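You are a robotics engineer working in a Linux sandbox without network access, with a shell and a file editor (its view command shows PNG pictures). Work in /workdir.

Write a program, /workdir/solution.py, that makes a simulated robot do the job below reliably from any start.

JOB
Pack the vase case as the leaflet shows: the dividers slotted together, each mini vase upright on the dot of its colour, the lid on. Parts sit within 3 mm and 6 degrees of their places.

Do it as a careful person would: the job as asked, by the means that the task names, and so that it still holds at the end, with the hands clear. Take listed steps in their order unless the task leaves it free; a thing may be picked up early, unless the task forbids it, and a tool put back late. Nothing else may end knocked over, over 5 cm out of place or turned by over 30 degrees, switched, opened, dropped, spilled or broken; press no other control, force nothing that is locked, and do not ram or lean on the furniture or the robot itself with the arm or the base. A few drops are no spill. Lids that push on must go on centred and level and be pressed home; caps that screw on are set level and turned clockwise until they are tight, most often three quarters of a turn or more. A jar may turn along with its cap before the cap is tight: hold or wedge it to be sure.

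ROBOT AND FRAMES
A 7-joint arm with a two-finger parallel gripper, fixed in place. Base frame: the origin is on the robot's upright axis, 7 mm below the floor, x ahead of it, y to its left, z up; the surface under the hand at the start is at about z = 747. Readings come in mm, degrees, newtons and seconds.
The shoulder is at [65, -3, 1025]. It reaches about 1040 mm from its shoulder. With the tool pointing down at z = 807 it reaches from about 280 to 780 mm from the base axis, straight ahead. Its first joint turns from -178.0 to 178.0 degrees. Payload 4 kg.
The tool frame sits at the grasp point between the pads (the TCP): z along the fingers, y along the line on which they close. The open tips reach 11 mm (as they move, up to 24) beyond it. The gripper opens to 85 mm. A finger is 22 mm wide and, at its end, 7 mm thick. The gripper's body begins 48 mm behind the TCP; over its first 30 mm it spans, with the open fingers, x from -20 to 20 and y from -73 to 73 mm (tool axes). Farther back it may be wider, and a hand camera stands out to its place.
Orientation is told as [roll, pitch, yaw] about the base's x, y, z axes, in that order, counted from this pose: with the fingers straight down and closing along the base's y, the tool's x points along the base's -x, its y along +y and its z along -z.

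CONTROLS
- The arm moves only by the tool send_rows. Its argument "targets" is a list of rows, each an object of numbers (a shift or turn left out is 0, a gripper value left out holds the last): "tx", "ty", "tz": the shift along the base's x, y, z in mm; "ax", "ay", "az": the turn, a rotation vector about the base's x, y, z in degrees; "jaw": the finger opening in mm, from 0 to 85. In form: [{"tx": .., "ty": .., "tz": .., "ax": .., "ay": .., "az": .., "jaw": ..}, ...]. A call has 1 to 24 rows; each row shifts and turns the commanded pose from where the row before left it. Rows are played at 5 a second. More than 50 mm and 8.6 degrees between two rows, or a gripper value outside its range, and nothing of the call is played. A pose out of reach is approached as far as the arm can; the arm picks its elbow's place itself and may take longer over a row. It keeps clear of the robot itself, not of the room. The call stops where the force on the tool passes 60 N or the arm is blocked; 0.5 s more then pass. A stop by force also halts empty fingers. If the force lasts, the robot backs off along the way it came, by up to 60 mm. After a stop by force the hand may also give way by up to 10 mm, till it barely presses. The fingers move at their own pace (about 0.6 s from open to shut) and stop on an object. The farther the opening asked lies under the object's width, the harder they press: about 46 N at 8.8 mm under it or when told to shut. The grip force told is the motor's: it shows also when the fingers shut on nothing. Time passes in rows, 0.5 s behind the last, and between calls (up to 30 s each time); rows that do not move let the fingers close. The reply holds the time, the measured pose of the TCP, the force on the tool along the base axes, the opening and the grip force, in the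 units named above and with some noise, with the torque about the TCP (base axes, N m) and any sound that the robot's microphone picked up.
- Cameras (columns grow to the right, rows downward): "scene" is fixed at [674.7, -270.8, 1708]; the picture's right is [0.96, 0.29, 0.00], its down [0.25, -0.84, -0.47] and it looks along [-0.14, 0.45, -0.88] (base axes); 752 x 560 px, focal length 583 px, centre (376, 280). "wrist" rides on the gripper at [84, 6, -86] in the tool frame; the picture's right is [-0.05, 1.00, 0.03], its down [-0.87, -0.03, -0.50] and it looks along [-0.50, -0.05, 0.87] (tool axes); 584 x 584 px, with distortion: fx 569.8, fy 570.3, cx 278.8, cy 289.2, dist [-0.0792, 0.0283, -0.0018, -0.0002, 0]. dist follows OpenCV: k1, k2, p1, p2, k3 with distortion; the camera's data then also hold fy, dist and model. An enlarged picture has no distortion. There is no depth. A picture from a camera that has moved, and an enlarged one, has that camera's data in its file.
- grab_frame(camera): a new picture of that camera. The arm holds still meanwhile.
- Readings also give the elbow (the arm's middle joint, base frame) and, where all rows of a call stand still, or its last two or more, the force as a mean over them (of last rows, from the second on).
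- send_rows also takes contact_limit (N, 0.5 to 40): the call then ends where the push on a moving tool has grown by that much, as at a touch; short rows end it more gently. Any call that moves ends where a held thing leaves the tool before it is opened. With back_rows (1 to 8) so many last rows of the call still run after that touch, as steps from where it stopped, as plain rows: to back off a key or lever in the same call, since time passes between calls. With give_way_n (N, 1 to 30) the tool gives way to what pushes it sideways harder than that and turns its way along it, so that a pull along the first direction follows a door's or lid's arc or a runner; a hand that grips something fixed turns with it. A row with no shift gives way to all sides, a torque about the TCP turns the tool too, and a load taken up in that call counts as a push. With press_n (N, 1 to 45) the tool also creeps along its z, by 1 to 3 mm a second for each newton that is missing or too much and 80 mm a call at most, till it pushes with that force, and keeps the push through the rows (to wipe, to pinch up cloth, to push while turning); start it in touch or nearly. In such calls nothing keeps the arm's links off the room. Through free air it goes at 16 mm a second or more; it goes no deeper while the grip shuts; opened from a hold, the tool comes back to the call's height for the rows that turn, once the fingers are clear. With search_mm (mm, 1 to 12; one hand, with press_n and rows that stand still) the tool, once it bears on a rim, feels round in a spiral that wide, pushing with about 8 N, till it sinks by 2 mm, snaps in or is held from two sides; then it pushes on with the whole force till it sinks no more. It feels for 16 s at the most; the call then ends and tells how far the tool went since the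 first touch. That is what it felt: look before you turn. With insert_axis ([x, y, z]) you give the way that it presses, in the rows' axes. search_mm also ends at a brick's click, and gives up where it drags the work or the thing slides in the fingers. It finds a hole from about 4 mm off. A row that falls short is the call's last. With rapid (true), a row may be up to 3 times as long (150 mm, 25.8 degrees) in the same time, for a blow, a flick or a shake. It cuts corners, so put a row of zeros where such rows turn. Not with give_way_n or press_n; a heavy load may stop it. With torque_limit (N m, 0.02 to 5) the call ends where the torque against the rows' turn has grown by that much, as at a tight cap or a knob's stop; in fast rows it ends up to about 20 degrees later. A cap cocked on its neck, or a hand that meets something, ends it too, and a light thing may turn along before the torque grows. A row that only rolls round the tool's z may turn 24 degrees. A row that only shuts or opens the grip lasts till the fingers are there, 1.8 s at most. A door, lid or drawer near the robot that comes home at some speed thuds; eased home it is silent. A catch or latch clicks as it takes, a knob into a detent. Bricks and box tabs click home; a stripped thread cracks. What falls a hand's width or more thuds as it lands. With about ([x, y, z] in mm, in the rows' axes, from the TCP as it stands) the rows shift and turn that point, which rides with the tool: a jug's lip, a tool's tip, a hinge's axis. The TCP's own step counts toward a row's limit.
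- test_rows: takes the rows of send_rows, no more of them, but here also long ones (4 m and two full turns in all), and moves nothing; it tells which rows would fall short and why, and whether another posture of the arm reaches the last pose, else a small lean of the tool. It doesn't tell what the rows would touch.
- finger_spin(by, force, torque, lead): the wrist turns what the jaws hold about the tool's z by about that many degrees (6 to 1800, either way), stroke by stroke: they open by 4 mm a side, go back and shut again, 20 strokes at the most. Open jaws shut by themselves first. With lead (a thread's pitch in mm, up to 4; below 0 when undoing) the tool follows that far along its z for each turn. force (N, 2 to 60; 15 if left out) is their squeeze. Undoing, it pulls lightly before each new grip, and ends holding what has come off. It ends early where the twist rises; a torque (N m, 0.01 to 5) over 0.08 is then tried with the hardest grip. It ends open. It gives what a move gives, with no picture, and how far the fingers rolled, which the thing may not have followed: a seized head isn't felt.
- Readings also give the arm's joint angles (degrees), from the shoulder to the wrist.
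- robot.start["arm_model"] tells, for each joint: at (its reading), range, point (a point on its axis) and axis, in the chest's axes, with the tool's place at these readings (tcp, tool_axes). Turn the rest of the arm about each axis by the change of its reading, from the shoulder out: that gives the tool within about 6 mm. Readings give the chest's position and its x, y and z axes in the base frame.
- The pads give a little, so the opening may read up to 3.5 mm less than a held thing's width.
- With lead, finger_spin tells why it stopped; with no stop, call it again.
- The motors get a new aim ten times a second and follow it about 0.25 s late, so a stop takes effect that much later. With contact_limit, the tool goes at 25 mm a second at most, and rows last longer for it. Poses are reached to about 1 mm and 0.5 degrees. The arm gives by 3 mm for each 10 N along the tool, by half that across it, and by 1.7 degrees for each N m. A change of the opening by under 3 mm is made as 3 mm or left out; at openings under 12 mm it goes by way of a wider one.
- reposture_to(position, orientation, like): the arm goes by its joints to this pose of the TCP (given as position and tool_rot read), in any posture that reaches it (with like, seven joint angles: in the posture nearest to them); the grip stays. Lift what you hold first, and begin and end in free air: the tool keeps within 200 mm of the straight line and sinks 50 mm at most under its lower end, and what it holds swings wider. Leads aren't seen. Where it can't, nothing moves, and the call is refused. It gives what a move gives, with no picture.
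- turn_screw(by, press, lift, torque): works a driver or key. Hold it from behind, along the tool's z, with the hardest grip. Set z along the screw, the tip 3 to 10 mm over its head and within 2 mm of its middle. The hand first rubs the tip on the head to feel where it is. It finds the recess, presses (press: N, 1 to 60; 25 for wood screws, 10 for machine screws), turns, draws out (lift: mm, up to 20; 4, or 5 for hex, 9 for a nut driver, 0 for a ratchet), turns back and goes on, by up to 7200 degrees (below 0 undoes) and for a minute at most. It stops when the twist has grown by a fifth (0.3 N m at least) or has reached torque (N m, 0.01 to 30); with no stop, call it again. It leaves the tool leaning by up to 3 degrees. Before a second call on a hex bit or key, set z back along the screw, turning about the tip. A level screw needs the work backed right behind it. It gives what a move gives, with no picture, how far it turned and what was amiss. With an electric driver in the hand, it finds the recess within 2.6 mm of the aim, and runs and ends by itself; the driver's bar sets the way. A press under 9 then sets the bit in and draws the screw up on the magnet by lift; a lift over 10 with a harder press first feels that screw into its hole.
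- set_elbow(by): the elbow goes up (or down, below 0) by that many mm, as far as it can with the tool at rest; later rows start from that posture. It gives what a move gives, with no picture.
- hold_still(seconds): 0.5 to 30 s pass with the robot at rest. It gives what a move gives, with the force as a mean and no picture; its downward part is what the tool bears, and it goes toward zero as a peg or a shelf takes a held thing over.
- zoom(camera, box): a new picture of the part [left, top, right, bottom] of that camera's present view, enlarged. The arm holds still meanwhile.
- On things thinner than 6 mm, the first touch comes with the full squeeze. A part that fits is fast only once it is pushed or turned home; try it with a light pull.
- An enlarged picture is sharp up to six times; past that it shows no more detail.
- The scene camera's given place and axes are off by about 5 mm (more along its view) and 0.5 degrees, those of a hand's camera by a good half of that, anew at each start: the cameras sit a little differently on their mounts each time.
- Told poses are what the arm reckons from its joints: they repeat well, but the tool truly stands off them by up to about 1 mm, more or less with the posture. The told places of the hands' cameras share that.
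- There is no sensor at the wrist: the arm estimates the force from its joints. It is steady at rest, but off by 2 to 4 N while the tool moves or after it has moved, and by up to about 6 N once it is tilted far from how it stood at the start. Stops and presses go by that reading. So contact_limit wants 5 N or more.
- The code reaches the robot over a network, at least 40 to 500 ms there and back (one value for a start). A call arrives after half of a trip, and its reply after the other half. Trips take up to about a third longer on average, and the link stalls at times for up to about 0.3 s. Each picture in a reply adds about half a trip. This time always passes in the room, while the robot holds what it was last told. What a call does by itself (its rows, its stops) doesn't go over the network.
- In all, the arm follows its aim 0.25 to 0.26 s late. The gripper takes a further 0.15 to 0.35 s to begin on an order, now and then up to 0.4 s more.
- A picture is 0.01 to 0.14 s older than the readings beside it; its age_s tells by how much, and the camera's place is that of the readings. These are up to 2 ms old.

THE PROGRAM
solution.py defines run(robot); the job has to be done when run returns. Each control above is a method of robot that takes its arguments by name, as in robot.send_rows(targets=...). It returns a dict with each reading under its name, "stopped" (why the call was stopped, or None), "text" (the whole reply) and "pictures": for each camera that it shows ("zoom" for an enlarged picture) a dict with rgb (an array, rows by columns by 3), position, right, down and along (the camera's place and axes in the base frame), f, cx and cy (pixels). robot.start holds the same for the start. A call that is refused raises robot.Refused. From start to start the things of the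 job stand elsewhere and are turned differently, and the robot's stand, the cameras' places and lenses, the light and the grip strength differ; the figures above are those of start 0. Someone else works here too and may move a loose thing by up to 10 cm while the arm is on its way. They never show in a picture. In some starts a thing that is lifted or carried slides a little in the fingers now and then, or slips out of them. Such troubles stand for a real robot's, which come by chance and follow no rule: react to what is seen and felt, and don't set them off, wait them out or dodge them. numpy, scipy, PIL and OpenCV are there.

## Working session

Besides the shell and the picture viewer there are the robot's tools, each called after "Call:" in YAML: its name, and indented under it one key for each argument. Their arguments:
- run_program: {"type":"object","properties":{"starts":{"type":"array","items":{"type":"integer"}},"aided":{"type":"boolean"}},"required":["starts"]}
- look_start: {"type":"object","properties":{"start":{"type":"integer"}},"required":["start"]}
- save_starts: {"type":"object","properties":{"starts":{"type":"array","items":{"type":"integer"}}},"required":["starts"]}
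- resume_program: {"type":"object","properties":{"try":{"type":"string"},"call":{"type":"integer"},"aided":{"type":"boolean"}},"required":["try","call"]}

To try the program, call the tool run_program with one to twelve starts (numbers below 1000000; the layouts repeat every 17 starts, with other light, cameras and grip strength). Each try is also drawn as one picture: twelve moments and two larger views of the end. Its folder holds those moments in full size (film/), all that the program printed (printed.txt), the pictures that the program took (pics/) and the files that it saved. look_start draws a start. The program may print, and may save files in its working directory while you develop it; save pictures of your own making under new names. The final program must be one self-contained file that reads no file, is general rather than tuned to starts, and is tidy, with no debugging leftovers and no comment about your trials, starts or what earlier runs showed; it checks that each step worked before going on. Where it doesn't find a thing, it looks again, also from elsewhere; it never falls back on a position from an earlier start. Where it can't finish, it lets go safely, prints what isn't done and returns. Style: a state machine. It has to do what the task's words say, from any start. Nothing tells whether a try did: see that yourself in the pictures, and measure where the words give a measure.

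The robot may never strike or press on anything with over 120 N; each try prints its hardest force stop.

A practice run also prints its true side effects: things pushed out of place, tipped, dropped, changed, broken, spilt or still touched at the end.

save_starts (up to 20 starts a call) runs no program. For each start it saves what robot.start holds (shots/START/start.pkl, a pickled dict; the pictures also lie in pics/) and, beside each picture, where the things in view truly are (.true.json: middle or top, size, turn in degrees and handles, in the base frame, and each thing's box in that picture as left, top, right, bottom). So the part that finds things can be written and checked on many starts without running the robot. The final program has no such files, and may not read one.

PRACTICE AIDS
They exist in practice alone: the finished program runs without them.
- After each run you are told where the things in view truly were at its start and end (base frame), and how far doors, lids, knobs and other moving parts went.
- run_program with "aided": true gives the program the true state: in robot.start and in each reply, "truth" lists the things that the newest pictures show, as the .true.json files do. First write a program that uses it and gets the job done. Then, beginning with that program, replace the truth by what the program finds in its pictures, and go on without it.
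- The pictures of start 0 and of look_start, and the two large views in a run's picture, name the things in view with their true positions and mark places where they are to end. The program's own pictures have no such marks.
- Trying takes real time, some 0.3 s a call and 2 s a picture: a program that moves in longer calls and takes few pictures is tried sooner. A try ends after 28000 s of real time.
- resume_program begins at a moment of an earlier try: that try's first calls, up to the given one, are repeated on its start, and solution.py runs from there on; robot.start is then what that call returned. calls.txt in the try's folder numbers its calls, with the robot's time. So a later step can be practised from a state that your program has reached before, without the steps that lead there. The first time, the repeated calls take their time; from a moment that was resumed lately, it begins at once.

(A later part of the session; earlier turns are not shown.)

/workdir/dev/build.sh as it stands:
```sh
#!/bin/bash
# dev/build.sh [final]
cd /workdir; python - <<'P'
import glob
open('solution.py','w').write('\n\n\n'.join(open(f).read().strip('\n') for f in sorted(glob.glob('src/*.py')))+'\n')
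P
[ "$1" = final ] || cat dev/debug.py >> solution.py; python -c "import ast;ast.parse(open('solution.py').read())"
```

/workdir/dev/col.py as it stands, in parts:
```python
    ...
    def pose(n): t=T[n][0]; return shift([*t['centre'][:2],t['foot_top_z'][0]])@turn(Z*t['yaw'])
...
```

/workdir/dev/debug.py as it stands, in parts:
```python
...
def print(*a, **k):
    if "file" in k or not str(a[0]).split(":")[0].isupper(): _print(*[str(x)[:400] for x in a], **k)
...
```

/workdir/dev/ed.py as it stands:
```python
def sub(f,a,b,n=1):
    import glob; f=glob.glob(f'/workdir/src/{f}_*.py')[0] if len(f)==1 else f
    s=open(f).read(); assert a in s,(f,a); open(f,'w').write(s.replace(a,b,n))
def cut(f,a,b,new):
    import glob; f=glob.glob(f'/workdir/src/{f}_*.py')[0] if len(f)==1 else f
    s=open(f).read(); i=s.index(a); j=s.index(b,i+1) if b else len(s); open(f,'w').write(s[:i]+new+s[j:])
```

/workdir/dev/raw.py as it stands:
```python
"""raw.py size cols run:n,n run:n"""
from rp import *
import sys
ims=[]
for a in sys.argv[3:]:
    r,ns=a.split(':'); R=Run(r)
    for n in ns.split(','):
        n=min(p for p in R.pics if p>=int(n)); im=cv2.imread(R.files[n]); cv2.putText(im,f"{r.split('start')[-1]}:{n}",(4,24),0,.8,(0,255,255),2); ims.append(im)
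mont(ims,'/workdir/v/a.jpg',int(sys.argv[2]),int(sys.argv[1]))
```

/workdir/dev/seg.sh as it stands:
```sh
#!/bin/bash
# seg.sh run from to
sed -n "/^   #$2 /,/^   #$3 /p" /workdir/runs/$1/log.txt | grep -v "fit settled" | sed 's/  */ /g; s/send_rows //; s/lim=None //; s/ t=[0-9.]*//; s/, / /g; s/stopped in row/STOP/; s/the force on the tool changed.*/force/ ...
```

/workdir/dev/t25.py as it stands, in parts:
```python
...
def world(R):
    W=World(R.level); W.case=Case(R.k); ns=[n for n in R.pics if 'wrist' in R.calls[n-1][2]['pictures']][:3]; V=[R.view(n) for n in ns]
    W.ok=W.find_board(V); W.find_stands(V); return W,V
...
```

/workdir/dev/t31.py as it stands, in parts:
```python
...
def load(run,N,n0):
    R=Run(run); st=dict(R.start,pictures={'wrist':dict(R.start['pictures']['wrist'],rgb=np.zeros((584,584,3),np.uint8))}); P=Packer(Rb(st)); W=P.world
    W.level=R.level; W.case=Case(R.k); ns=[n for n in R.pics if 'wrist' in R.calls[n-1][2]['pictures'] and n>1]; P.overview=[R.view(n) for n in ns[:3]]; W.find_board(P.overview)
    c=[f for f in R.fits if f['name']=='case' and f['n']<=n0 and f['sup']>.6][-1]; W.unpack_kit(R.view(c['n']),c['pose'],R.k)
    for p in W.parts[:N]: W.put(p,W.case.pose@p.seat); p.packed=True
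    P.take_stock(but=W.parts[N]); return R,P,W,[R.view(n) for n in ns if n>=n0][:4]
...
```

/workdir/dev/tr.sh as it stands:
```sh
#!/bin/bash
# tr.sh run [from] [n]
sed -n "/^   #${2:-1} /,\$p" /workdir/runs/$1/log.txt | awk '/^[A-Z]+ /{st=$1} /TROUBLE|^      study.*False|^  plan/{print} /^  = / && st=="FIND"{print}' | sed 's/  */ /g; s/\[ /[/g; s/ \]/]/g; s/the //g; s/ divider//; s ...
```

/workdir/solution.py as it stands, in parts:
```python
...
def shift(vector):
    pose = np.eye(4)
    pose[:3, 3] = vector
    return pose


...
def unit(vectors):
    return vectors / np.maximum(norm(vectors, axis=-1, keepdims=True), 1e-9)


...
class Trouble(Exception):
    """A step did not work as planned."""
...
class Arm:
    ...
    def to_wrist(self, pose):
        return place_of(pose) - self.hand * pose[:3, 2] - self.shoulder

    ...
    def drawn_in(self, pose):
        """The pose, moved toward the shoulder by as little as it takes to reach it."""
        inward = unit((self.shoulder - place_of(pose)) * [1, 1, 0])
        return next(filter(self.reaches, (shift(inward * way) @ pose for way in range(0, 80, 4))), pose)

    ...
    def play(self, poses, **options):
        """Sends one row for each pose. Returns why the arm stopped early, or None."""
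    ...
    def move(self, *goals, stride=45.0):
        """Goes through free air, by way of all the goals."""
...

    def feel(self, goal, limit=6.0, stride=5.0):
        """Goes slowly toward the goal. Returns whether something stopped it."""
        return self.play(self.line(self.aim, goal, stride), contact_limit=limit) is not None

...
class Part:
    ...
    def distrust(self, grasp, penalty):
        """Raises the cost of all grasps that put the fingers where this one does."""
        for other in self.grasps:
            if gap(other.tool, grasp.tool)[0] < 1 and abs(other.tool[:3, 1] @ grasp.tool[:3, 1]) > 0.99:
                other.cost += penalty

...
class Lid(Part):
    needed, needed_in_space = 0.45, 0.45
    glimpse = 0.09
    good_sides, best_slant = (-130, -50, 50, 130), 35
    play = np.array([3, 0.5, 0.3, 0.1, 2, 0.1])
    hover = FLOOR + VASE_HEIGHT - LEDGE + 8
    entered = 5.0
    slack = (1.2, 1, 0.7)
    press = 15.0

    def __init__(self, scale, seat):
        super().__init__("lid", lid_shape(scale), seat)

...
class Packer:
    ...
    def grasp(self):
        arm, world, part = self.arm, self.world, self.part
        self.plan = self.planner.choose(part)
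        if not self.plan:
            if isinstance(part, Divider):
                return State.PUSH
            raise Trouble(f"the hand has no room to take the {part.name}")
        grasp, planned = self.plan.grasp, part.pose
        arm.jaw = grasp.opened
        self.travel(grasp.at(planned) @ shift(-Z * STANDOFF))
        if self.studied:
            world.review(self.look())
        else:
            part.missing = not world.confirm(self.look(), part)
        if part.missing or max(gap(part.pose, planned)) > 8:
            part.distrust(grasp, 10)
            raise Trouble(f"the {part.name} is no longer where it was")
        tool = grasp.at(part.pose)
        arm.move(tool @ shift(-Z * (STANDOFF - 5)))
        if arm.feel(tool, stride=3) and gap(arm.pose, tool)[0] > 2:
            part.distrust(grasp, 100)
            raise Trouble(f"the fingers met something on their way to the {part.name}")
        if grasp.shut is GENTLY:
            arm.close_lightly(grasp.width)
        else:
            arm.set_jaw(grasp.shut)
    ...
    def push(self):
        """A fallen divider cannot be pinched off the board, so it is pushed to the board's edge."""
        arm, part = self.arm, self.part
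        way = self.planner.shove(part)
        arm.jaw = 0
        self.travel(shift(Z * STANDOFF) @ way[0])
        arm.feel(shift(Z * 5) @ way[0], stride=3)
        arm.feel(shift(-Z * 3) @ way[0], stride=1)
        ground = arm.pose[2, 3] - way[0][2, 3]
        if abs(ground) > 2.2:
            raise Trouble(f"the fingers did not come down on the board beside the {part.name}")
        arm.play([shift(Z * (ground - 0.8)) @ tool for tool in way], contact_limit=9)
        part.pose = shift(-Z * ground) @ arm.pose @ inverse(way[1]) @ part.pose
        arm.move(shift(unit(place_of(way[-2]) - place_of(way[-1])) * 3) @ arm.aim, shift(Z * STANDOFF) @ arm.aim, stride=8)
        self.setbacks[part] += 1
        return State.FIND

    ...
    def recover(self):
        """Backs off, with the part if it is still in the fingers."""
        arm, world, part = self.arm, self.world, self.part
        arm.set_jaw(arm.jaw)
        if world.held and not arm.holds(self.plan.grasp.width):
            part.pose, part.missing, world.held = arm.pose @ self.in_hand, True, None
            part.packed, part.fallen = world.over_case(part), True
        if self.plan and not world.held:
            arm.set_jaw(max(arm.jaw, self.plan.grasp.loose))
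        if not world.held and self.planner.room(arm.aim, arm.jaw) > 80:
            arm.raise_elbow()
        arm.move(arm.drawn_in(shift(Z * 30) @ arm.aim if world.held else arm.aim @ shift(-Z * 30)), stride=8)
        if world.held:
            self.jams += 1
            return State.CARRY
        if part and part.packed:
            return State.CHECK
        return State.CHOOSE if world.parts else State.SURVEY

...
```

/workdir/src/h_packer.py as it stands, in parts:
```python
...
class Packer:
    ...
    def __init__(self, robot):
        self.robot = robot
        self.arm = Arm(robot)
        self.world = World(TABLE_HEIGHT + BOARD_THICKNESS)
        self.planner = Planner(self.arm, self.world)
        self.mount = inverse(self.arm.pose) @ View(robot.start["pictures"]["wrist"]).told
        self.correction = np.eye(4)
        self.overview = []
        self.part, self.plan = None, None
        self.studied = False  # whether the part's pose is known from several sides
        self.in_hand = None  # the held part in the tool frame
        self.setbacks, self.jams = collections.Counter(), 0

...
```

Call:
run_program:
  starts: [170,178,180,184,185,186]
  aided: true

```text
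start 170: the program ran to its end; ended at 835 s after 376 calls; force stops 0; side effects: none; picture: runs/048_start170/film.png
truly, at the start (base frame, mm): vase case middle [475.0, 169.0, 772.0], turned -155.0 degrees; long divider middle [606.0, 319.0, 770.0], turned 131.0 degrees; short divider middle [444.0, 452.0, 770.0], turned 117.0 degrees; short divider middle [495.0, 483.0, 770.0], turned 146.0 degrees; red mini vase middle [715.0, 19.0, 783.0], turned -30.0 degrees; orange mini vase middle [775.0, 183.0, 783.0], turned -117.0 degrees; yellow mini vase middle [601.0, -50.0, 783.0], turned 179.0 degrees; green mini vase middle [612.0, 54.0, 783.0], turned -64.0 degrees; blue mini vase middle [822.0, 112.0, 783.0], turned 175.0 degrees; purple mini vase middle [604.0, 125.0, 783.0], turned -69.0 degrees; clear case lid middle [287.0, 450.0, 787.0], turned 124.0 degrees; blue project board middle [545.0, 268.0, 756.0], turned -51.0 degrees
truly, at the end (base frame, mm): vase case middle [474.0, 169.0, 772.0], turned -155.0 degrees; long divider middle [474.0, 170.0, 776.0], turned -155.0 degrees; short divider middle [452.0, 159.0, 776.0], turned -65.0 degrees; short divider middle [497.0, 180.0, 776.0], turned -65.0 degrees; red mini vase middle [715.0, 19.0, 783.0], turned -30.0 degrees; orange mini vase middle [775.0, 183.0, 783.0], turned -117.0 degrees; yellow mini vase middle [601.0, -50.0, 783.0], turned 178.0 degrees; green mini vase middle [612.0, 54.0, 783.0], turned -64.0 degrees; blue mini vase middle [823.0, 112.0, 783.0], turned 175.0 degrees; purple mini vase middle [604.0, 125.0, 783.0], turned -69.0 degrees; clear case lid middle [288.0, 450.0, 787.0], turned 124.0 degrees; blue project board middle [545.0, 268.0, 756.0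], turned -51.0 degrees

start 178: the program ran to its end; ended at 1944 s after 740 calls; force stops 0; side effects: case blue on the floor; picture: runs/048_start178/film.png
truly, at the start (base frame, mm): vase case middle [464.0, 265.0, 766.0], turned -64.0 degrees; long divider middle [582.0, 364.0, 764.0], turned 132.0 degrees; short divider middle [421.0, 495.0, 764.0], turned 132.0 degrees; short divider middle [442.0, 532.0, 764.0], turned 130.0 degrees; red mini vase middle [793.0, 62.0, 776.0], turned -48.0 degrees; orange mini vase middle [713.0, 272.0, 776.0], turned 161.0 degrees; yellow mini vase middle [630.0, 239.0, 776.0], turned 114.0 degrees; green mini vase middle [765.0, -69.0, 762.0], turned -149.0 degrees; blue mini vase middle [549.0, -8.0, 771.0], turned 4.0 degrees; purple mini vase middle [511.0, 111.0, 776.0], turned 94.0 degrees; clear case lid middle [306.0, 467.0, 780.0], turned -81.0 degrees; blue project board middle [513.0, 302.0, 749.0], turned -48.0 degrees
truly, at the end (base frame, mm):

start 180: the program ran to its end; ended at 728 s after 361 calls; force stops 0; side effects: none; picture: runs/048_start180/film.png
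truly, at the start (base frame, mm): vase case middle [446.0, 221.0, 764.0], turned -74.0 degrees; long divider middle [621.0, 342.0, 762.0], turned 132.0 degrees; short divider middle [460.0, 465.0, 762.0], turned 137.0 degrees; short divider middle [473.0, 513.0, 762.0], turned 131.0 degrees; red mini vase middle [673.0, 180.0, 774.0], turned -14.0 degrees; orange mini vase middle [626.0, -11.0, 770.0], turned -87.0 degrees; yellow mini vase middle [886.0, 93.0, 774.0], turned -19.0 degrees; green mini vase middle [568.0, 80.0, 774.0], turned -19.0 degrees; blue mini vase middle [705.0, 1.0, 774.0], turned 129.0 degrees; purple mini vase middle [760.0, 165.0, 774.0], turned -137.0 degrees; clear case lid middle [255.0, 423.0, 778.0], turned 75.0 degrees
truly, at the end (base frame, mm): vase case middle [446.0, 221.0, 764.0], turned -73.0 degrees; long divider middle [445.0, 221.0, 768.0], turned -73.0 degrees; short divider middle [453.0, 198.0, 768.0], turned 17.0 degrees; short divider middle [439.0, 245.0, 768.0], turned 16.0 degrees; red mini vase middle [673.0, 180.0, 774.0], turned -14.0 degrees; orange mini vase middle [626.0, -11.0, 770.0], turned -87.0 degrees; yellow mini vase middle [886.0, 93.0, 774.0], turned -19.0 degrees; green mini vase middle [568.0, 80.0, 774.0], turned -19.0 degrees; blue mini vase middle [705.0, 1.0, 774.0], turned 129.0 degrees; purple mini vase middle [760.0, 165.0, 774.0], turned -137.0 degrees; clear case lid middle [255.0, 423.0, 778.0], turned 75.0 degrees; blue project board middle [570.0, 280.0, 747.0], turned -43.0 degrees

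start 184: the program ran to its end; ended at 811 s after 409 calls; force stops 0; side effects: none; picture: runs/048_start184/film.png
truly, at the start (base frame, mm): vase case middle [459.0, 243.0, 770.0], turned -51.0 degrees; long divider middle [590.0, 320.0, 769.0], turned 132.0 degrees; short divider middle [443.0, 459.0, 769.0], turned 133.0 degrees; short divider middle [442.0, 497.0, 769.0], turned 138.0 degrees; red mini vase middle [685.0, 47.0, 781.0], turned -12.0 degrees; orange mini vase middle [522.0, -28.0, 777.0], turned -77.0 degrees; yellow mini vase middle [781.0, 58.0, 781.0], turned -47.0 degrees; green mini vase middle [440.0, 101.0, 781.0], turned 173.0 degrees; blue mini vase middle [551.0, 83.0, 781.0], turned 40.0 degrees; purple mini vase middle [754.0, -108.0, 777.0], turned 160.0 degrees; clear case lid middle [237.0, 453.0, 785.0], turned -146.0 degrees; blue project board middle [517.0, 256.0, 753.0], turned -48.0 degrees
truly, at the end (base frame, mm): vase case middle [460.0, 244.0, 770.0], turned -51.0 degrees; long divider middle [460.0, 244.0, 774.0], turned 129.0 degrees; short divider middle [239.0, 395.0, 801.0], turned 110.0 degrees; short divider middle [476.0, 225.0, 774.0], turned -141.0 degrees; red mini vase middle [685.0, 47.0, 781.0], turned -12.0 degrees; orange mini vase middle [522.0, -28.0, 777.0], turned -77.0 degrees; yellow mini vase middle [781.0, 58.0, 781.0], turned -47.0 degrees; green mini vase middle [440.0, 101.0, 781.0], turned 173.0 degrees; blue mini vase middle [551.0, 83.0, 781.0], turned 40.0 degrees; clear case lid middle [248.0, 463.0, 785.0], turned -140.0 degrees; blue project board middle [517.0, 256.0, 753.0], turned -48.0 degrees
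Not done: second short divider, yellow vase, orange vase, red vase, purple vase, blue vase, green vase, lid

start 185: the program ran to its end; ended at 418 s after 220 calls; force stops 0; side effects: none; picture: runs/048_start185/film.png
truly, at the start (base frame, mm): vase case middle [467.0, 211.0, 769.0], turned -143.0 degrees; long divider middle [586.0, 325.0, 767.0], turned 136.0 degrees; short divider middle [387.0, 440.0, 767.0], turned 120.0 degrees; short divider middle [435.0, 476.0, 767.0], turned 142.0 degrees; red mini vase middle [632.0, 28.0, 780.0], turned 18.0 degrees; orange mini vase middle [727.0, 201.0, 780.0], turned -33.0 degrees; yellow mini vase middle [703.0, -112.0, 780.0], turned -101.0 degrees; green mini vase middle [813.0, 100.0, 780.0], turned -83.0 degrees; blue mini vase middle [768.0, 11.0, 780.0], turned -136.0 degrees; purple mini vase middle [681.0, 284.0, 780.0], turned 177.0 degrees; clear case lid middle [320.0, 359.0, 785.0], turned 142.0 degrees; blue project board middle [517.0, 253.0, 752.0], turned -44.0 degrees
truly, at the end (base frame, mm): vase case middle [467.0, 211.0, 769.0], turned -143.0 degrees; long divider middle [467.0, 211.0, 773.0], turned -143.0 degrees; short divider middle [488.0, 227.0, 773.0], turned -53.0 degrees; short divider middle [447.0, 196.0, 773.0], turned 127.0 degrees; red mini vase middle [632.0, 28.0, 780.0], turned 18.0 degrees; orange mini vase middle [727.0, 201.0, 780.0], turned -33.0 degrees; yellow mini vase middle [703.0, -112.0, 780.0], turned -101.0 degrees; green mini vase middle [814.0, 100.0, 780.0], turned -83.0 degrees; blue mini vase middle [768.0, 11.0, 780.0], turned -136.0 degrees; purple mini vase middle [681.0, 284.0, 780.0], turned 177.0 degrees; clear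 case lid middle [320.0, 359.0, 785.0], turned 142.0 degrees; blue project board middle [517.0, 253.0, 752.0], turned -44.0 degrees; vase case leaflet middle [731.0, 490.0, 876.0], turned -33.0 degrees

start 186: the program ran to its end; ended at 875 s after 375 calls; force stops 0; side effects: none; picture: runs/048_start186/film.png
truly, at the start (base frame, mm): vase case middle [486.0, 265.0, 773.0], turned -139.0 degrees; long divider middle [586.0, 383.0, 771.0], turned 141.0 degrees; short divider middle [392.0, 457.0, 771.0], turned 150.0 degrees; short divider middle [425.0, 498.0, 771.0], turned 124.0 degrees; red mini vase middle [695.0, 199.0, 784.0], turned 55.0 degrees; orange mini vase middle [612.0, 246.0, 784.0], turned 128.0 degrees; yellow mini vase middle [698.0, 301.0, 784.0], turned -144.0 degrees; green mini vase middle [595.0, 92.0, 784.0], turned 75.0 degrees; blue mini vase middle [865.0, 105.0, 784.0], turned -85.0 degrees; purple mini vase middle [769.0, -13.0, 784.0], turned 0.0 degrees; clear case lid middle [247.0, 409.0, 788.0], turned -76.0 degrees; blue project board middle [523.0, 292.0, 756.0], turned -39.0 degrees
truly, at the end (base frame, mm): vase case middle [447.0, 329.0, 773.0], turned -137.0 degrees; long divider middle [447.0, 329.0, 777.0], turned 43.0 degrees; short divider middle [466.0, 346.0, 777.0], turned 133.0 degrees; short divider middle [428.0, 311.0, 777.0], turned -47.0 degrees; red mini vase middle [695.0, 199.0, 784.0], turned 55.0 degrees; orange mini vase middle [612.0, 246.0, 784.0], turned 128.0 degrees; yellow mini vase middle [698.0, 301.0, 784.0], turned -144.0 degrees; green mini vase middle [595.0, 92.0, 784.0], turned 75.0 degrees; blue mini vase middle [865.0, 105.0, 784.0], turned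 -85.0 degrees; purple mini vase middle [769.0, -13.0, 784.0], turned 0.0 degrees; clear case lid middle [247.0, 409.0, 788.0], turned -76.0 degrees; blue project board middle [523.0, 292.0, 756.0], turned -39.0 degrees; vase case leaflet middle [732.0, 536.0, 880.0], turned -50.0 degrees
```

```bash
cd /workdir && cat > dev/t48.py <<'E'
"""t48.py run name: when a thing moved"""
import pickle,sys,numpy as np
st,calls=pickle.load(open(f'/workdir/runs/{sys.argv[1]}/calls.pkl','rb')); last={}
for i,c in enumerate(calls):
    for t in (c[2].get('truth') or []) if isinstance(c[2],dict) and c[2].get('pictures') else []:
        if any(k in t['name'] for k in sys.argv[2:]):
            p=last.get(t['name'])
            if p is None or np.abs(np.subtract(p[0],t['centre'])).max()>1.5: print(f"#{p[1] if p else 0}-{i+1}",t['name'][:12],[int(x) for x in t['centre']],t['tilt'],end='; '); last[t['name']]=[t['centre'],i+1]
            last[t['name']][1]=i+1
print()
E
python dev/t48.py 048_start178 "blue"; grep thud runs/048_start178/log.txt | cut -c1-8 | tr '\n' ' '; grep -c "^PUSH" runs/048_start178/log.txt; dev/tr.sh 048_start184 215 16 | cut -c1-70
```

```text
#0-2 blue mini va [549, -8, 771] 17; #0-2 blue project [513, 302, 749] 0; #53-62 blue mini va [546, -9, 772] 20; #53-62 blue project [510, 299, 749] 0; #76-85 blue mini va [543, -10, 772] 22; #76-85 blue project [508, 297, 749] 0; 
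   #96 s 17
 = second [423 365 754] ERR [0 0 -0] yaw 0 lean 90/90
 = second [437 346 754] ERR [0 0 -0] yaw -0 lean 90/90
 = second [331 251 754] ERR [0 -0 -0] yaw 0 lean 90/90
 plan [41 18 14] pitch 90 w 29 bank 0 False [218 379 799]
 = second [234 389 802] ERR [-0 0 -0] yaw 0 lean 94/90
 #343 grasp: fingers missed second
 plan [33 -0 38] pitch 0 w 2 bank -16 True [444 263 759]
 = second [252 400 802] ERR [0 0 0] yaw -0 lean 94/90
 #366 grasp: out of reach
 plan [-43 0 38] pitch 0 w 2 bank 16 False [370 385 753]
 #369 recover: out of reach
 #372 recover: out of reach
 #375 recover: out of reach
 #378 recover: out of reach
 #381 recover: out of reach
 #384 recover: out of reach
```

```bash
cd /workdir && dev/seg.sh 048_start178 54 60 105 | grep "^ #\|=  *long"; dev/seg.sh 048_start178 79 82 105 | grep "^ #"; echo; dev/seg.sh 048_start184 322 343 105 | grep "^ #\|plan\|seated" | grep -v pic | awk 'NR<3 || NR>8' | head -12;  dev/seg.sh 048_start184 365 370 115 | grep "^ #"; python - <<'E'
import pickle
st,c=pickle.load(open('/workdir/runs/048_start184/calls.pkl','rb'))
for n in (366,369): print(c[n-1][2]['joint angles'],[l for l in c[n-1][2]['text'].split('\n') if 'reach' in l][0][:200])
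E
cd dev; python raw.py 400 4 048_start178:53,62 048_start184:333,337
```

```text
 #54 reposture_to n=0 p=[516.4 314.5 968.1] r=[-0.1 16.9 -143.3] F=[0.2 -0.7 -2.4] w=85.2 0.0N 
 = long divider [571.71 356.16 750.9 ] ERR [ 0.34 -0.33 -0.1 ] yaw 0.2 lean 90.0/90
 #55 n=8 p=[629.7 340.4 824.4] r=[-0.1 0.0 -123.9] F=[-1.7 -0.5 -3.3] w=0.0 17.8N 
 #56 n=16 lim=6.0 p=[630.2 340.6 779.4] r=[-0.1 0.1 -123.9] F=[0.3 -1.4 -1.4] w=0.0 17.5N 
 #57 n=8 lim=6.0 p=[629.4 340.2 774.0] r=[-0.1 0.0 -123.9] F=[2.1 -1.3 1.6] w=0.0 17.6N STOP 8: force
 #58 n=5 lim=9 p=[628.2 336.6 774.0] r=[-0.2 0.3 -126.0] F=[-1.7 -3.6 2.8] w=0.0 17.6N STOP 2: force
 #59 n=8 p=[627.8 337.0 823.6] r=[0.2 0.2 -125.5] F=[1.6 -1.3 -3.1] w=0.0 17.7N 
 #60 n=9 p=[480.3 273.1 1000.3] r=[-0.8 -1.2 -144.4] F=[1.0 -1.8 -1.2] w=0.0 17.2N 
 #79 n=16 lim=6.0 p=[627.2 337.0 779.7] r=[0.0 -0.1 -124.1] F=[-0.3 0.4 -1.0] w=0.0 19.6N 
 #80 n=8 lim=6.0 p=[627.3 337.1 774.2] r=[0.0 0.0 -124.1] F=[-1.4 -2.0 1.0] w=0.0 14.3N 
 #81 n=5 lim=9 p=[625.0 334.3 774.3] r=[-0.2 0.1 -126.7] F=[0.6 -0.5 -1.1] w=0.0 19.7N STOP 2: force
 #82 n=8 p=[625.2 333.4 822.6] r=[-0.2 0.1 -125.7] F=[2.2 -0.4 -0.5] w=0.0 18.9N 

 #322 n=21 lim=6.0 p=[230.0 345.3 817.9] r=[0.0 -0.1 -75.7] F=[-1.2 0.2 2.9] w=29.1 4.7N 
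 seated [-0.2 0.01 -0.14] [ 0. -0.05 0.1 ]
 #331 n=16 p=[248.4 436.8 949.1] r=[-0.5 -19.0 -108.8] F=[-1.3 0.0 0.4] w=85.1 0.0N 
 #333 n=16 p=[197.1 402.7 956.7] r=[0.0 -9.0 -18.7] F=[-2.9 1.2 -0.3] w=85.1 0.1N 
 #335 n=16 p=[206.2 334.5 950.8] r=[1.8 16.2 -108.7] F=[-2.3 -0.1 -1.9] w=85.1 0.0N 
 #337 reposture_to n=0 p=[206.2 334.2 951.0] r=[1.8 16.2 -108.7] F=[-2.0 -1.8 -1.8] w=85.1 0.1N 
 #338 n=24 p=[168.7 334.4 898.5] r=[-47.3 -46.2 73.3] F=[-2.8 -1.7 1.7] w=24.0 0.0N 
 #339 n=10 p=[157.2 334.2 820.3] r=[-79.0 -0.8 103.8] F=[-3.6 -2.4 2.5] w=24.0 0.1N 
 #341 n=1 p=[162.9 337.1 818.7] r=[-78.2 -0.7 104.3] F=[-4.0 -2.2 2.0] w=24.0 0.0N 
 #342 n=15 lim=6.0 p=[204.7 347.9 809.4] r=[-78.2 -0.7 104.3] F=[-4.1 -3.2 0.3] w=24.0 0.1N 
 #343 n=1 p=[204.6 347.9 809.4] r=[-78.2 -0.7 104.3] F=[-4.0 -3.1 0.2] w=0.0 55.0N 
 #365 reposture_to n=0 p=[207.0 333.9 1011.3] r=[1.8 15.8 -108.8] F=[-0.5 -0.4 -0.4] w=85.1 0.0N 
 #366 n=24 p=[196.1 332.5 970.0] r=[22.9 -41.4 -6.0] F=[-2.5 -1.6 2.0] w=24.3 0.0N 
 #367 n=1 p=[196.1 332.5 970.0] r=[23.0 -41.4 -6.1] F=[-2.5 -1.7 2.0] w=24.3 0.1N 
 #368 n=1 p=[196.1 332.5 970.1] r=[23.0 -41.4 -6.2] F=[-2.6 -1.7 2.1] w=24.3 0.0N 
 #369 n=4 p=[196.1 332.5 970.1] r=[23.0 -41.4 -6.1] F=[-2.5 -1.7 2.1] w=24.3 0.0N 
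 #370 n=1 p=[196.1 332.5 970.1] r=[23.0 -41.4 -6.1] F=[-2.7 -1.7 2.0] w=24.3 0.1N 
[57.2, 16.0, -56.7, 135.3, 73.4, 64.0, 17.7] out of reach, approached as far as the arm can: row 18 (row 18: the arm would meet the robot's body; short by 2.0 mm and 5.0 degrees)
[57.2, 16.0, -56.7, 135.2, 73.3, 64.0, 17.7] out of reach, approached as far as the arm can: row 1 (row 1: the arm would meet the robot's body; short by 7.0 mm and 0.0 degrees)
```

View /workdir/v/a.jpg

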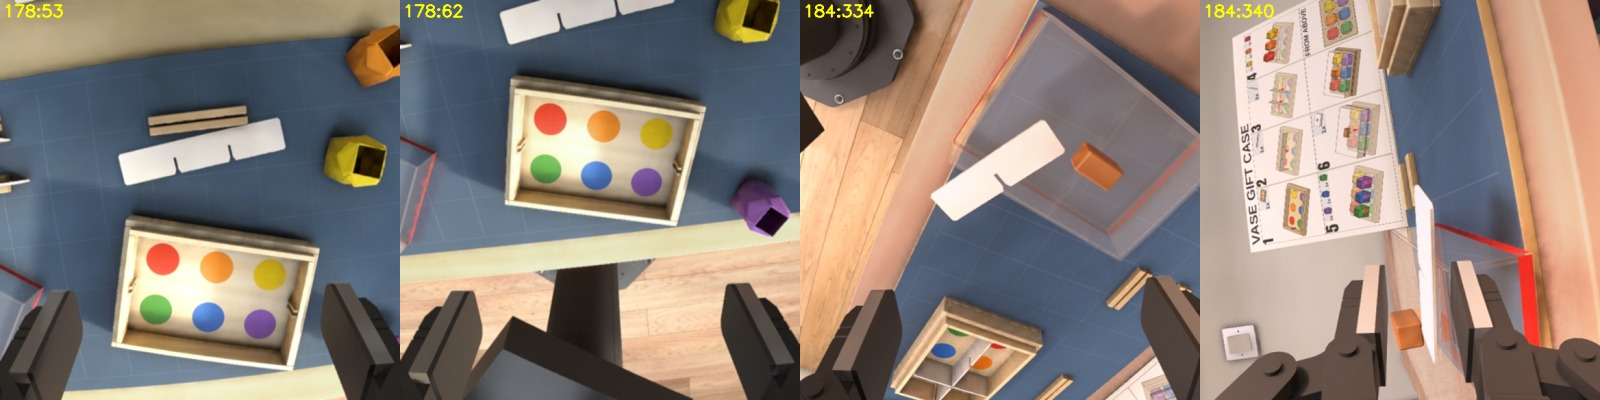

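```bash
cd /workdir/dev; python - <<'E'
from ed import *
sub('h','''        arm.play([shift(Z * (ground - 0.8)) @ tool for tool in way], contact_limit=9)
''','''        for height in ground + np.arange(-1, 1.5, 0.25):  # till the tips are just free, or they would drag the board
            arm.play([shift(Z * height) @ way[0]])
            if arm.pose[2, 3] > way[0][2, 3] + ground + 0.25:
                break
        arm.play([shift(Z * height) @ tool for tool in way], contact_limit=8)
''')
sub('h','''        arm.jaw = grasp.opened
''','''        part.distrust(grasp, 10)
        arm.jaw = grasp.opened
''')
sub('h','''            part.distrust(grasp, 10)
            raise Trouble(f"the {part.name} is no longer where''','''            raise Trouble(f"the {part.name} is no longer where''')
sub('h','''        arm.move(arm.drawn_in(shift(Z * 30) @ arm.aim if world.held else arm.aim @ shift(-Z * 30)), stride=8)
''','''        arm.back_off(Z if world.held else -arm.aim[:3, 2])
''')
sub('b','''    def feel(self, goal''','''    def back_off(self, direction):
        """Goes a little that way or, where the robot's own body bars it, up and away from the body."""
        try:
            self.move(self.drawn_in(shift(30 * direction) @ self.aim), stride=8)
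        except Trouble:
            outward = unit(self.to_wrist(self.aim) * [1, 1, 0])
            self.feel(self.drawn_in(shift(30 * (Z + outward)) @ self.aim))

    def feel(self, goal''')
sub('e','''    glimpse = 0.09
''','''    glimpse = 0.09
    berth = 2.0
''')
E
cat t39.py | head -20; cd ..; dev/build.sh && cat dev/x5.py >> solution.py
```

```text
"""pushes: predicted against true motion"""
import glob,pickle,re,sys,numpy as np
for d in sorted(glob.glob(f'/workdir/runs/{sys.argv[1]}_start*')):
    st,C=pickle.load(open(d+'/calls.pkl','rb'))
    def plate(rng,p):
        for j in rng:
            q=C[j][2]; ts=[] if isinstance(q,str) or not q['pictures'] else [t for t in q['truth'] if 'divider' in t['name'] and t['tilt']>40]
            if ts: return min(ts,key=lambda t:np.linalg.norm(np.array(t['centre'][:2])-p[:2]))
    for i,(n,k,r) in enumerate(C):
        if k.get('contact_limit')==9:
            a,b=plate(range(i,0,-1),r['position']),plate(range(i,len(C)),r['position']); T=np.array([[t['tx'],t['ty'],t['az']] for t in k['targets'][2:]]).sum(0)
            m=np.linalg.norm(np.array(b['centre'])-a['centre']); y=(b['yaw']-a['yaw']+90)%180-90
            print(d[-3:],i+1,a['name'][0],f"told {np.hypot(*T[:2]):.0f}mm {T[2]:.0f}deg got {m:.0f}mm {y:.0f}deg",f"pivot {m/2/np.sin(np.radians(abs(y))/2)/a['size'][0]*2:.2f}" if abs(T[2])>5 and y else '',a['tilt'],b['tilt'],'STOP' if r['stopped'] else '')
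```

Call:
run_program:
  starts: [178,184,187,188]
  aided: true

```text
start 178: the program ran to its end; ended at 1145 s after 463 calls; force stops 0; side effects: none; picture: runs/049_start178/film.png
truly, at the start (base frame, mm): vase case middle [464.0, 265.0, 766.0], turned -64.0 degrees; long divider middle [582.0, 364.0, 764.0], turned 132.0 degrees; short divider middle [421.0, 495.0, 764.0], turned 132.0 degrees; short divider middle [442.0, 532.0, 764.0], turned 130.0 degrees; red mini vase middle [793.0, 62.0, 776.0], turned -48.0 degrees; orange mini vase middle [713.0, 272.0, 776.0], turned 161.0 degrees; yellow mini vase middle [630.0, 239.0, 776.0], turned 114.0 degrees; green mini vase middle [765.0, -69.0, 762.0], turned -149.0 degrees; blue mini vase middle [549.0, -8.0, 771.0], turned 4.0 degrees; purple mini vase middle [511.0, 111.0, 776.0], turned 94.0 degrees; clear case lid middle [306.0, 467.0, 780.0], turned -81.0 degrees; blue project board middle [513.0, 302.0, 749.0], turned -48.0 degrees
truly, at the end (base frame, mm): vase case middle [463.0, 264.0, 766.0], turned -64.0 degrees; long divider middle [463.0, 264.0, 769.0], turned -64.0 degrees; short divider middle [452.0, 285.0, 769.0], turned 26.0 degrees; short divider middle [474.0, 242.0, 769.0], turned 27.0 degrees; red mini vase middle [793.0, 62.0, 776.0], turned -48.0 degrees; orange mini vase middle [713.0, 272.0, 776.0], turned 161.0 degrees; yellow mini vase middle [630.0, 239.0, 776.0], turned 114.0 degrees; green mini vase middle [765.0, -69.0, 762.0], turned -149.0 degrees; blue mini vase middle [549.0, -8.0, 771.0], turned 4.0 degrees; purple mini vase middle [511.0, 111.0, 776.0], turned 94.0 degrees; clear case lid middle [306.0, 467.0, 780.0], turned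 -81.0 degrees; blue project board middle [513.0, 302.0, 749.0], turned -48.0 degrees; vase case leaflet middle [792.0, 476.0, 874.0], turned -47.0 degrees

start 184: the program ran to its end; ended at 999 s after 443 calls; force stops 0; side effects: none; picture: runs/049_start184/film.png
truly, at the start (base frame, mm): vase case middle [459.0, 243.0, 770.0], turned -51.0 degrees; long divider middle [590.0, 320.0, 769.0], turned 132.0 degrees; short divider middle [443.0, 459.0, 769.0], turned 133.0 degrees; short divider middle [442.0, 497.0, 769.0], turned 138.0 degrees; red mini vase middle [685.0, 47.0, 781.0], turned -12.0 degrees; orange mini vase middle [522.0, -28.0, 777.0], turned -77.0 degrees; yellow mini vase middle [781.0, 58.0, 781.0], turned -47.0 degrees; green mini vase middle [440.0, 101.0, 781.0], turned 173.0 degrees; blue mini vase middle [551.0, 83.0, 781.0], turned 40.0 degrees; purple mini vase middle [754.0, -108.0, 777.0], turned 160.0 degrees; clear case lid middle [237.0, 453.0, 785.0], turned -146.0 degrees; blue project board middle [517.0, 256.0, 753.0], turned -48.0 degrees
truly, at the end (base frame, mm): vase case middle [460.0, 245.0, 770.0], turned -51.0 degrees; long divider middle [461.0, 244.0, 774.0], turned 129.0 degrees; short divider middle [445.0, 264.0, 774.0], turned 39.0 degrees; short divider middle [476.0, 225.0, 774.0], turned -141.0 degrees; red mini vase middle [685.0, 47.0, 781.0], turned -12.0 degrees; orange mini vase middle [522.0, -28.0, 777.0], turned -77.0 degrees; yellow mini vase middle [781.0, 58.0, 781.0], turned -47.0 degrees; green mini vase middle [440.0, 101.0, 781.0], turned 173.0 degrees; blue mini vase middle [551.0, 83.0, 781.0], turned 40.0 degrees; purple mini vase middle [754.0,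 -108.0, 777.0], turned 160.0 degrees; clear case lid middle [237.0, 453.0, 785.0], turned -146.0 degrees; blue project board middle [517.0, 256.0, 753.0], turned -48.0 degrees; vase case leaflet middle [694.0, 488.0, 878.0], turned -46.0 degrees

start 187: the program ran to its end; ended at 1477 s after 598 calls; force stops 0; side effects: none; picture: runs/049_start187/film.png
truly, at the start (base frame, mm): vase case middle [475.0, 169.0, 772.0], turned -155.0 degrees; long divider middle [606.0, 319.0, 770.0], turned 131.0 degrees; short divider middle [444.0, 452.0, 770.0], turned 117.0 degrees; short divider middle [495.0, 483.0, 770.0], turned 146.0 degrees; red mini vase middle [715.0, 19.0, 783.0], turned -30.0 degrees; orange mini vase middle [775.0, 183.0, 783.0], turned -117.0 degrees; yellow mini vase middle [601.0, -50.0, 783.0], turned 179.0 degrees; green mini vase middle [612.0, 54.0, 783.0], turned -64.0 degrees; blue mini vase middle [822.0, 112.0, 783.0], turned 175.0 degrees; purple mini vase middle [604.0, 125.0, 783.0], turned -69.0 degrees; clear case lid middle [287.0, 450.0, 787.0], turned 124.0 degrees; blue project board middle [545.0, 268.0, 756.0], turned -51.0 degrees
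truly, at the end (base frame, mm): vase case middle [473.0, 167.0, 772.0], turned -156.0 degrees; long divider middle [472.0, 167.0, 776.0], turned -156.0 degrees; short divider middle [289.0, 366.0, 802.0], turned 104.0 degrees; short divider middle [450.0, 158.0, 776.0], turned 114.0 degrees; red mini vase middle [715.0, 19.0, 783.0], turned -30.0 degrees; orange mini vase middle [775.0, 183.0, 783.0], turned -117.0 degrees; yellow mini vase middle [601.0, -50.0, 783.0], turned 179.0 degrees; green mini vase middle [612.0, 54.0, 783.0], turned -64.0 degrees; blue mini vase middle [822.0, 112.0, 783.0], turned 175.0 degrees; purple mini vase middle [604.0, 125.0, 783.0], turned -69.0 degrees; clear case lid middle [287.0, 450.0, 787.0], turned 124.0 degrees; blue project board middle [545.0, 268.0, 756.0], turned -51.0 degrees
Not done: second short divider, yellow vase, orange vase, red vase, purple vase, blue vase, green vase, lid

start 188: the program ran to its end; ended at 1630 s after 747 calls; force stops 0; side effects: case cross0 was dropped, not set down; picture: runs/049_start188/film.png
truly, at the start (base frame, mm): vase case middle [607.0, 268.0, 766.0], turned -90.0 degrees; long divider middle [686.0, 377.0, 764.0], turned 135.0 degrees; short divider middle [493.0, 485.0, 764.0], turned 139.0 degrees; short divider middle [536.0, 509.0, 764.0], turned 138.0 degrees; red mini vase middle [497.0, 155.0, 772.0], turned -160.0 degrees; orange mini vase middle [789.0, -54.0, 777.0], turned -89.0 degrees; yellow mini vase middle [676.0, 36.0, 777.0], turned 132.0 degrees; green mini vase middle [780.0, 259.0, 777.0], turned 33.0 degrees; blue mini vase middle [732.0, 163.0, 777.0], turned -34.0 degrees; purple mini vase middle [906.0, 138.0, 777.0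], turned 97.0 degrees; clear case lid middle [333.0, 448.0, 781.0], turned -98.0 degrees; blue project board middle [613.0, 297.0, 749.0], turned -45.0 degrees
truly, at the end (base frame, mm): vase case middle [606.0, 265.0, 766.0], turned -90.0 degrees; long divider middle [606.0, 266.0, 770.0], turned -90.0 degrees; short divider middle [577.0, 359.0, 763.0], turned 180.0 degrees; short divider middle [606.0, 240.0, 770.0], turned 0.0 degrees; red mini vase middle [497.0, 155.0, 772.0], turned -160.0 degrees; orange mini vase middle [789.0, -54.0, 777.0], turned -89.0 degrees; yellow mini vase middle [676.0, 36.0, 777.0], turned 132.0 degrees; green mini vase middle [780.0, 259.0, 777.0], turned 33.0 degrees; blue mini vase middle [732.0, 163.0, 777.0], turned -34.0 degrees; purple mini vase middle [906.0, 138.0, 777.0], turned 97.0 degrees; clear case lid middle [333.0, 448.0, 781.0], turned -98.0 degrees; blue project board middle [613.0, 297.0, 749.0], turned -45.0 degrees; vase case leaflet middle [856.0, 466.0, 874.0], turned -43.0 degrees
Not done: second short divider, yellow vase, orange vase, red vase, purple vase, blue vase, green vase, lid
```

```bash
cd /workdir; cat dev/build.sh; wc -l src/*.py; ls; ls dev | head -100
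```

```text
#!/bin/bash
# dev/build.sh [final]
cd /workdir; python - <<'P'
import glob
open('solution.py','w').write('\n\n\n'.join(open(f).read().strip('\n') for f in sorted(glob.glob('src/*.py')))+'\n')
P
[ "$1" = final ] || cat dev/debug.py >> solution.py; python -c "import ast;ast.parse(open('solution.py').read())"
   155 src/a_geometry.py
   199 src/b_arm.py
   176 src/c_shapes.py
   304 src/d_vision.py
   352 src/e_parts.py
   333 src/f_world.py
   173 src/g_plan.py
   453 src/h_packer.py
  2145 total
dev
pics
runs
shots
solution.py
src
start0
v
both.sh
brief.sh
build.sh
cal0.npy
cal6.pkl
cmp.py
col.py
debug.py
drops.py
e1.py
e2.py
e3.py
e4.py
ed.py
g1.py
g2.py
geo.py
geo2.py
go.py
go2.py
grip_base.py
lib0.py
log4.pkl
mont.py
opt.py
raw.py
res.py
rp.py
seg.sh
summ.py
t1.py
t10.py
t11.py
t12.py
t13.py
t14.py
t15.py
t16.py
t17.py
t18.py
t19.py
t2.py
t20.py
t21.py
t22.py
t23.py
t24.py
t25.py
t26.py
t27.py
t28.py
t29.py
t3.py
t30.py
t31.py
t32.py
t33.py
t34.py
t35.py
t36.py
t37.py
t38.py
t39.py
t4.py
t40.py
t41.py
t42.py
t43.py
t44.py
t45.py
t46.py
t47.py
t48.py
t5.py
t6.py
t7.py
t8.py
t9.py
tr.sh
tv.py
x1.py
x2.py
x3.py
x4.py
x5.py
```

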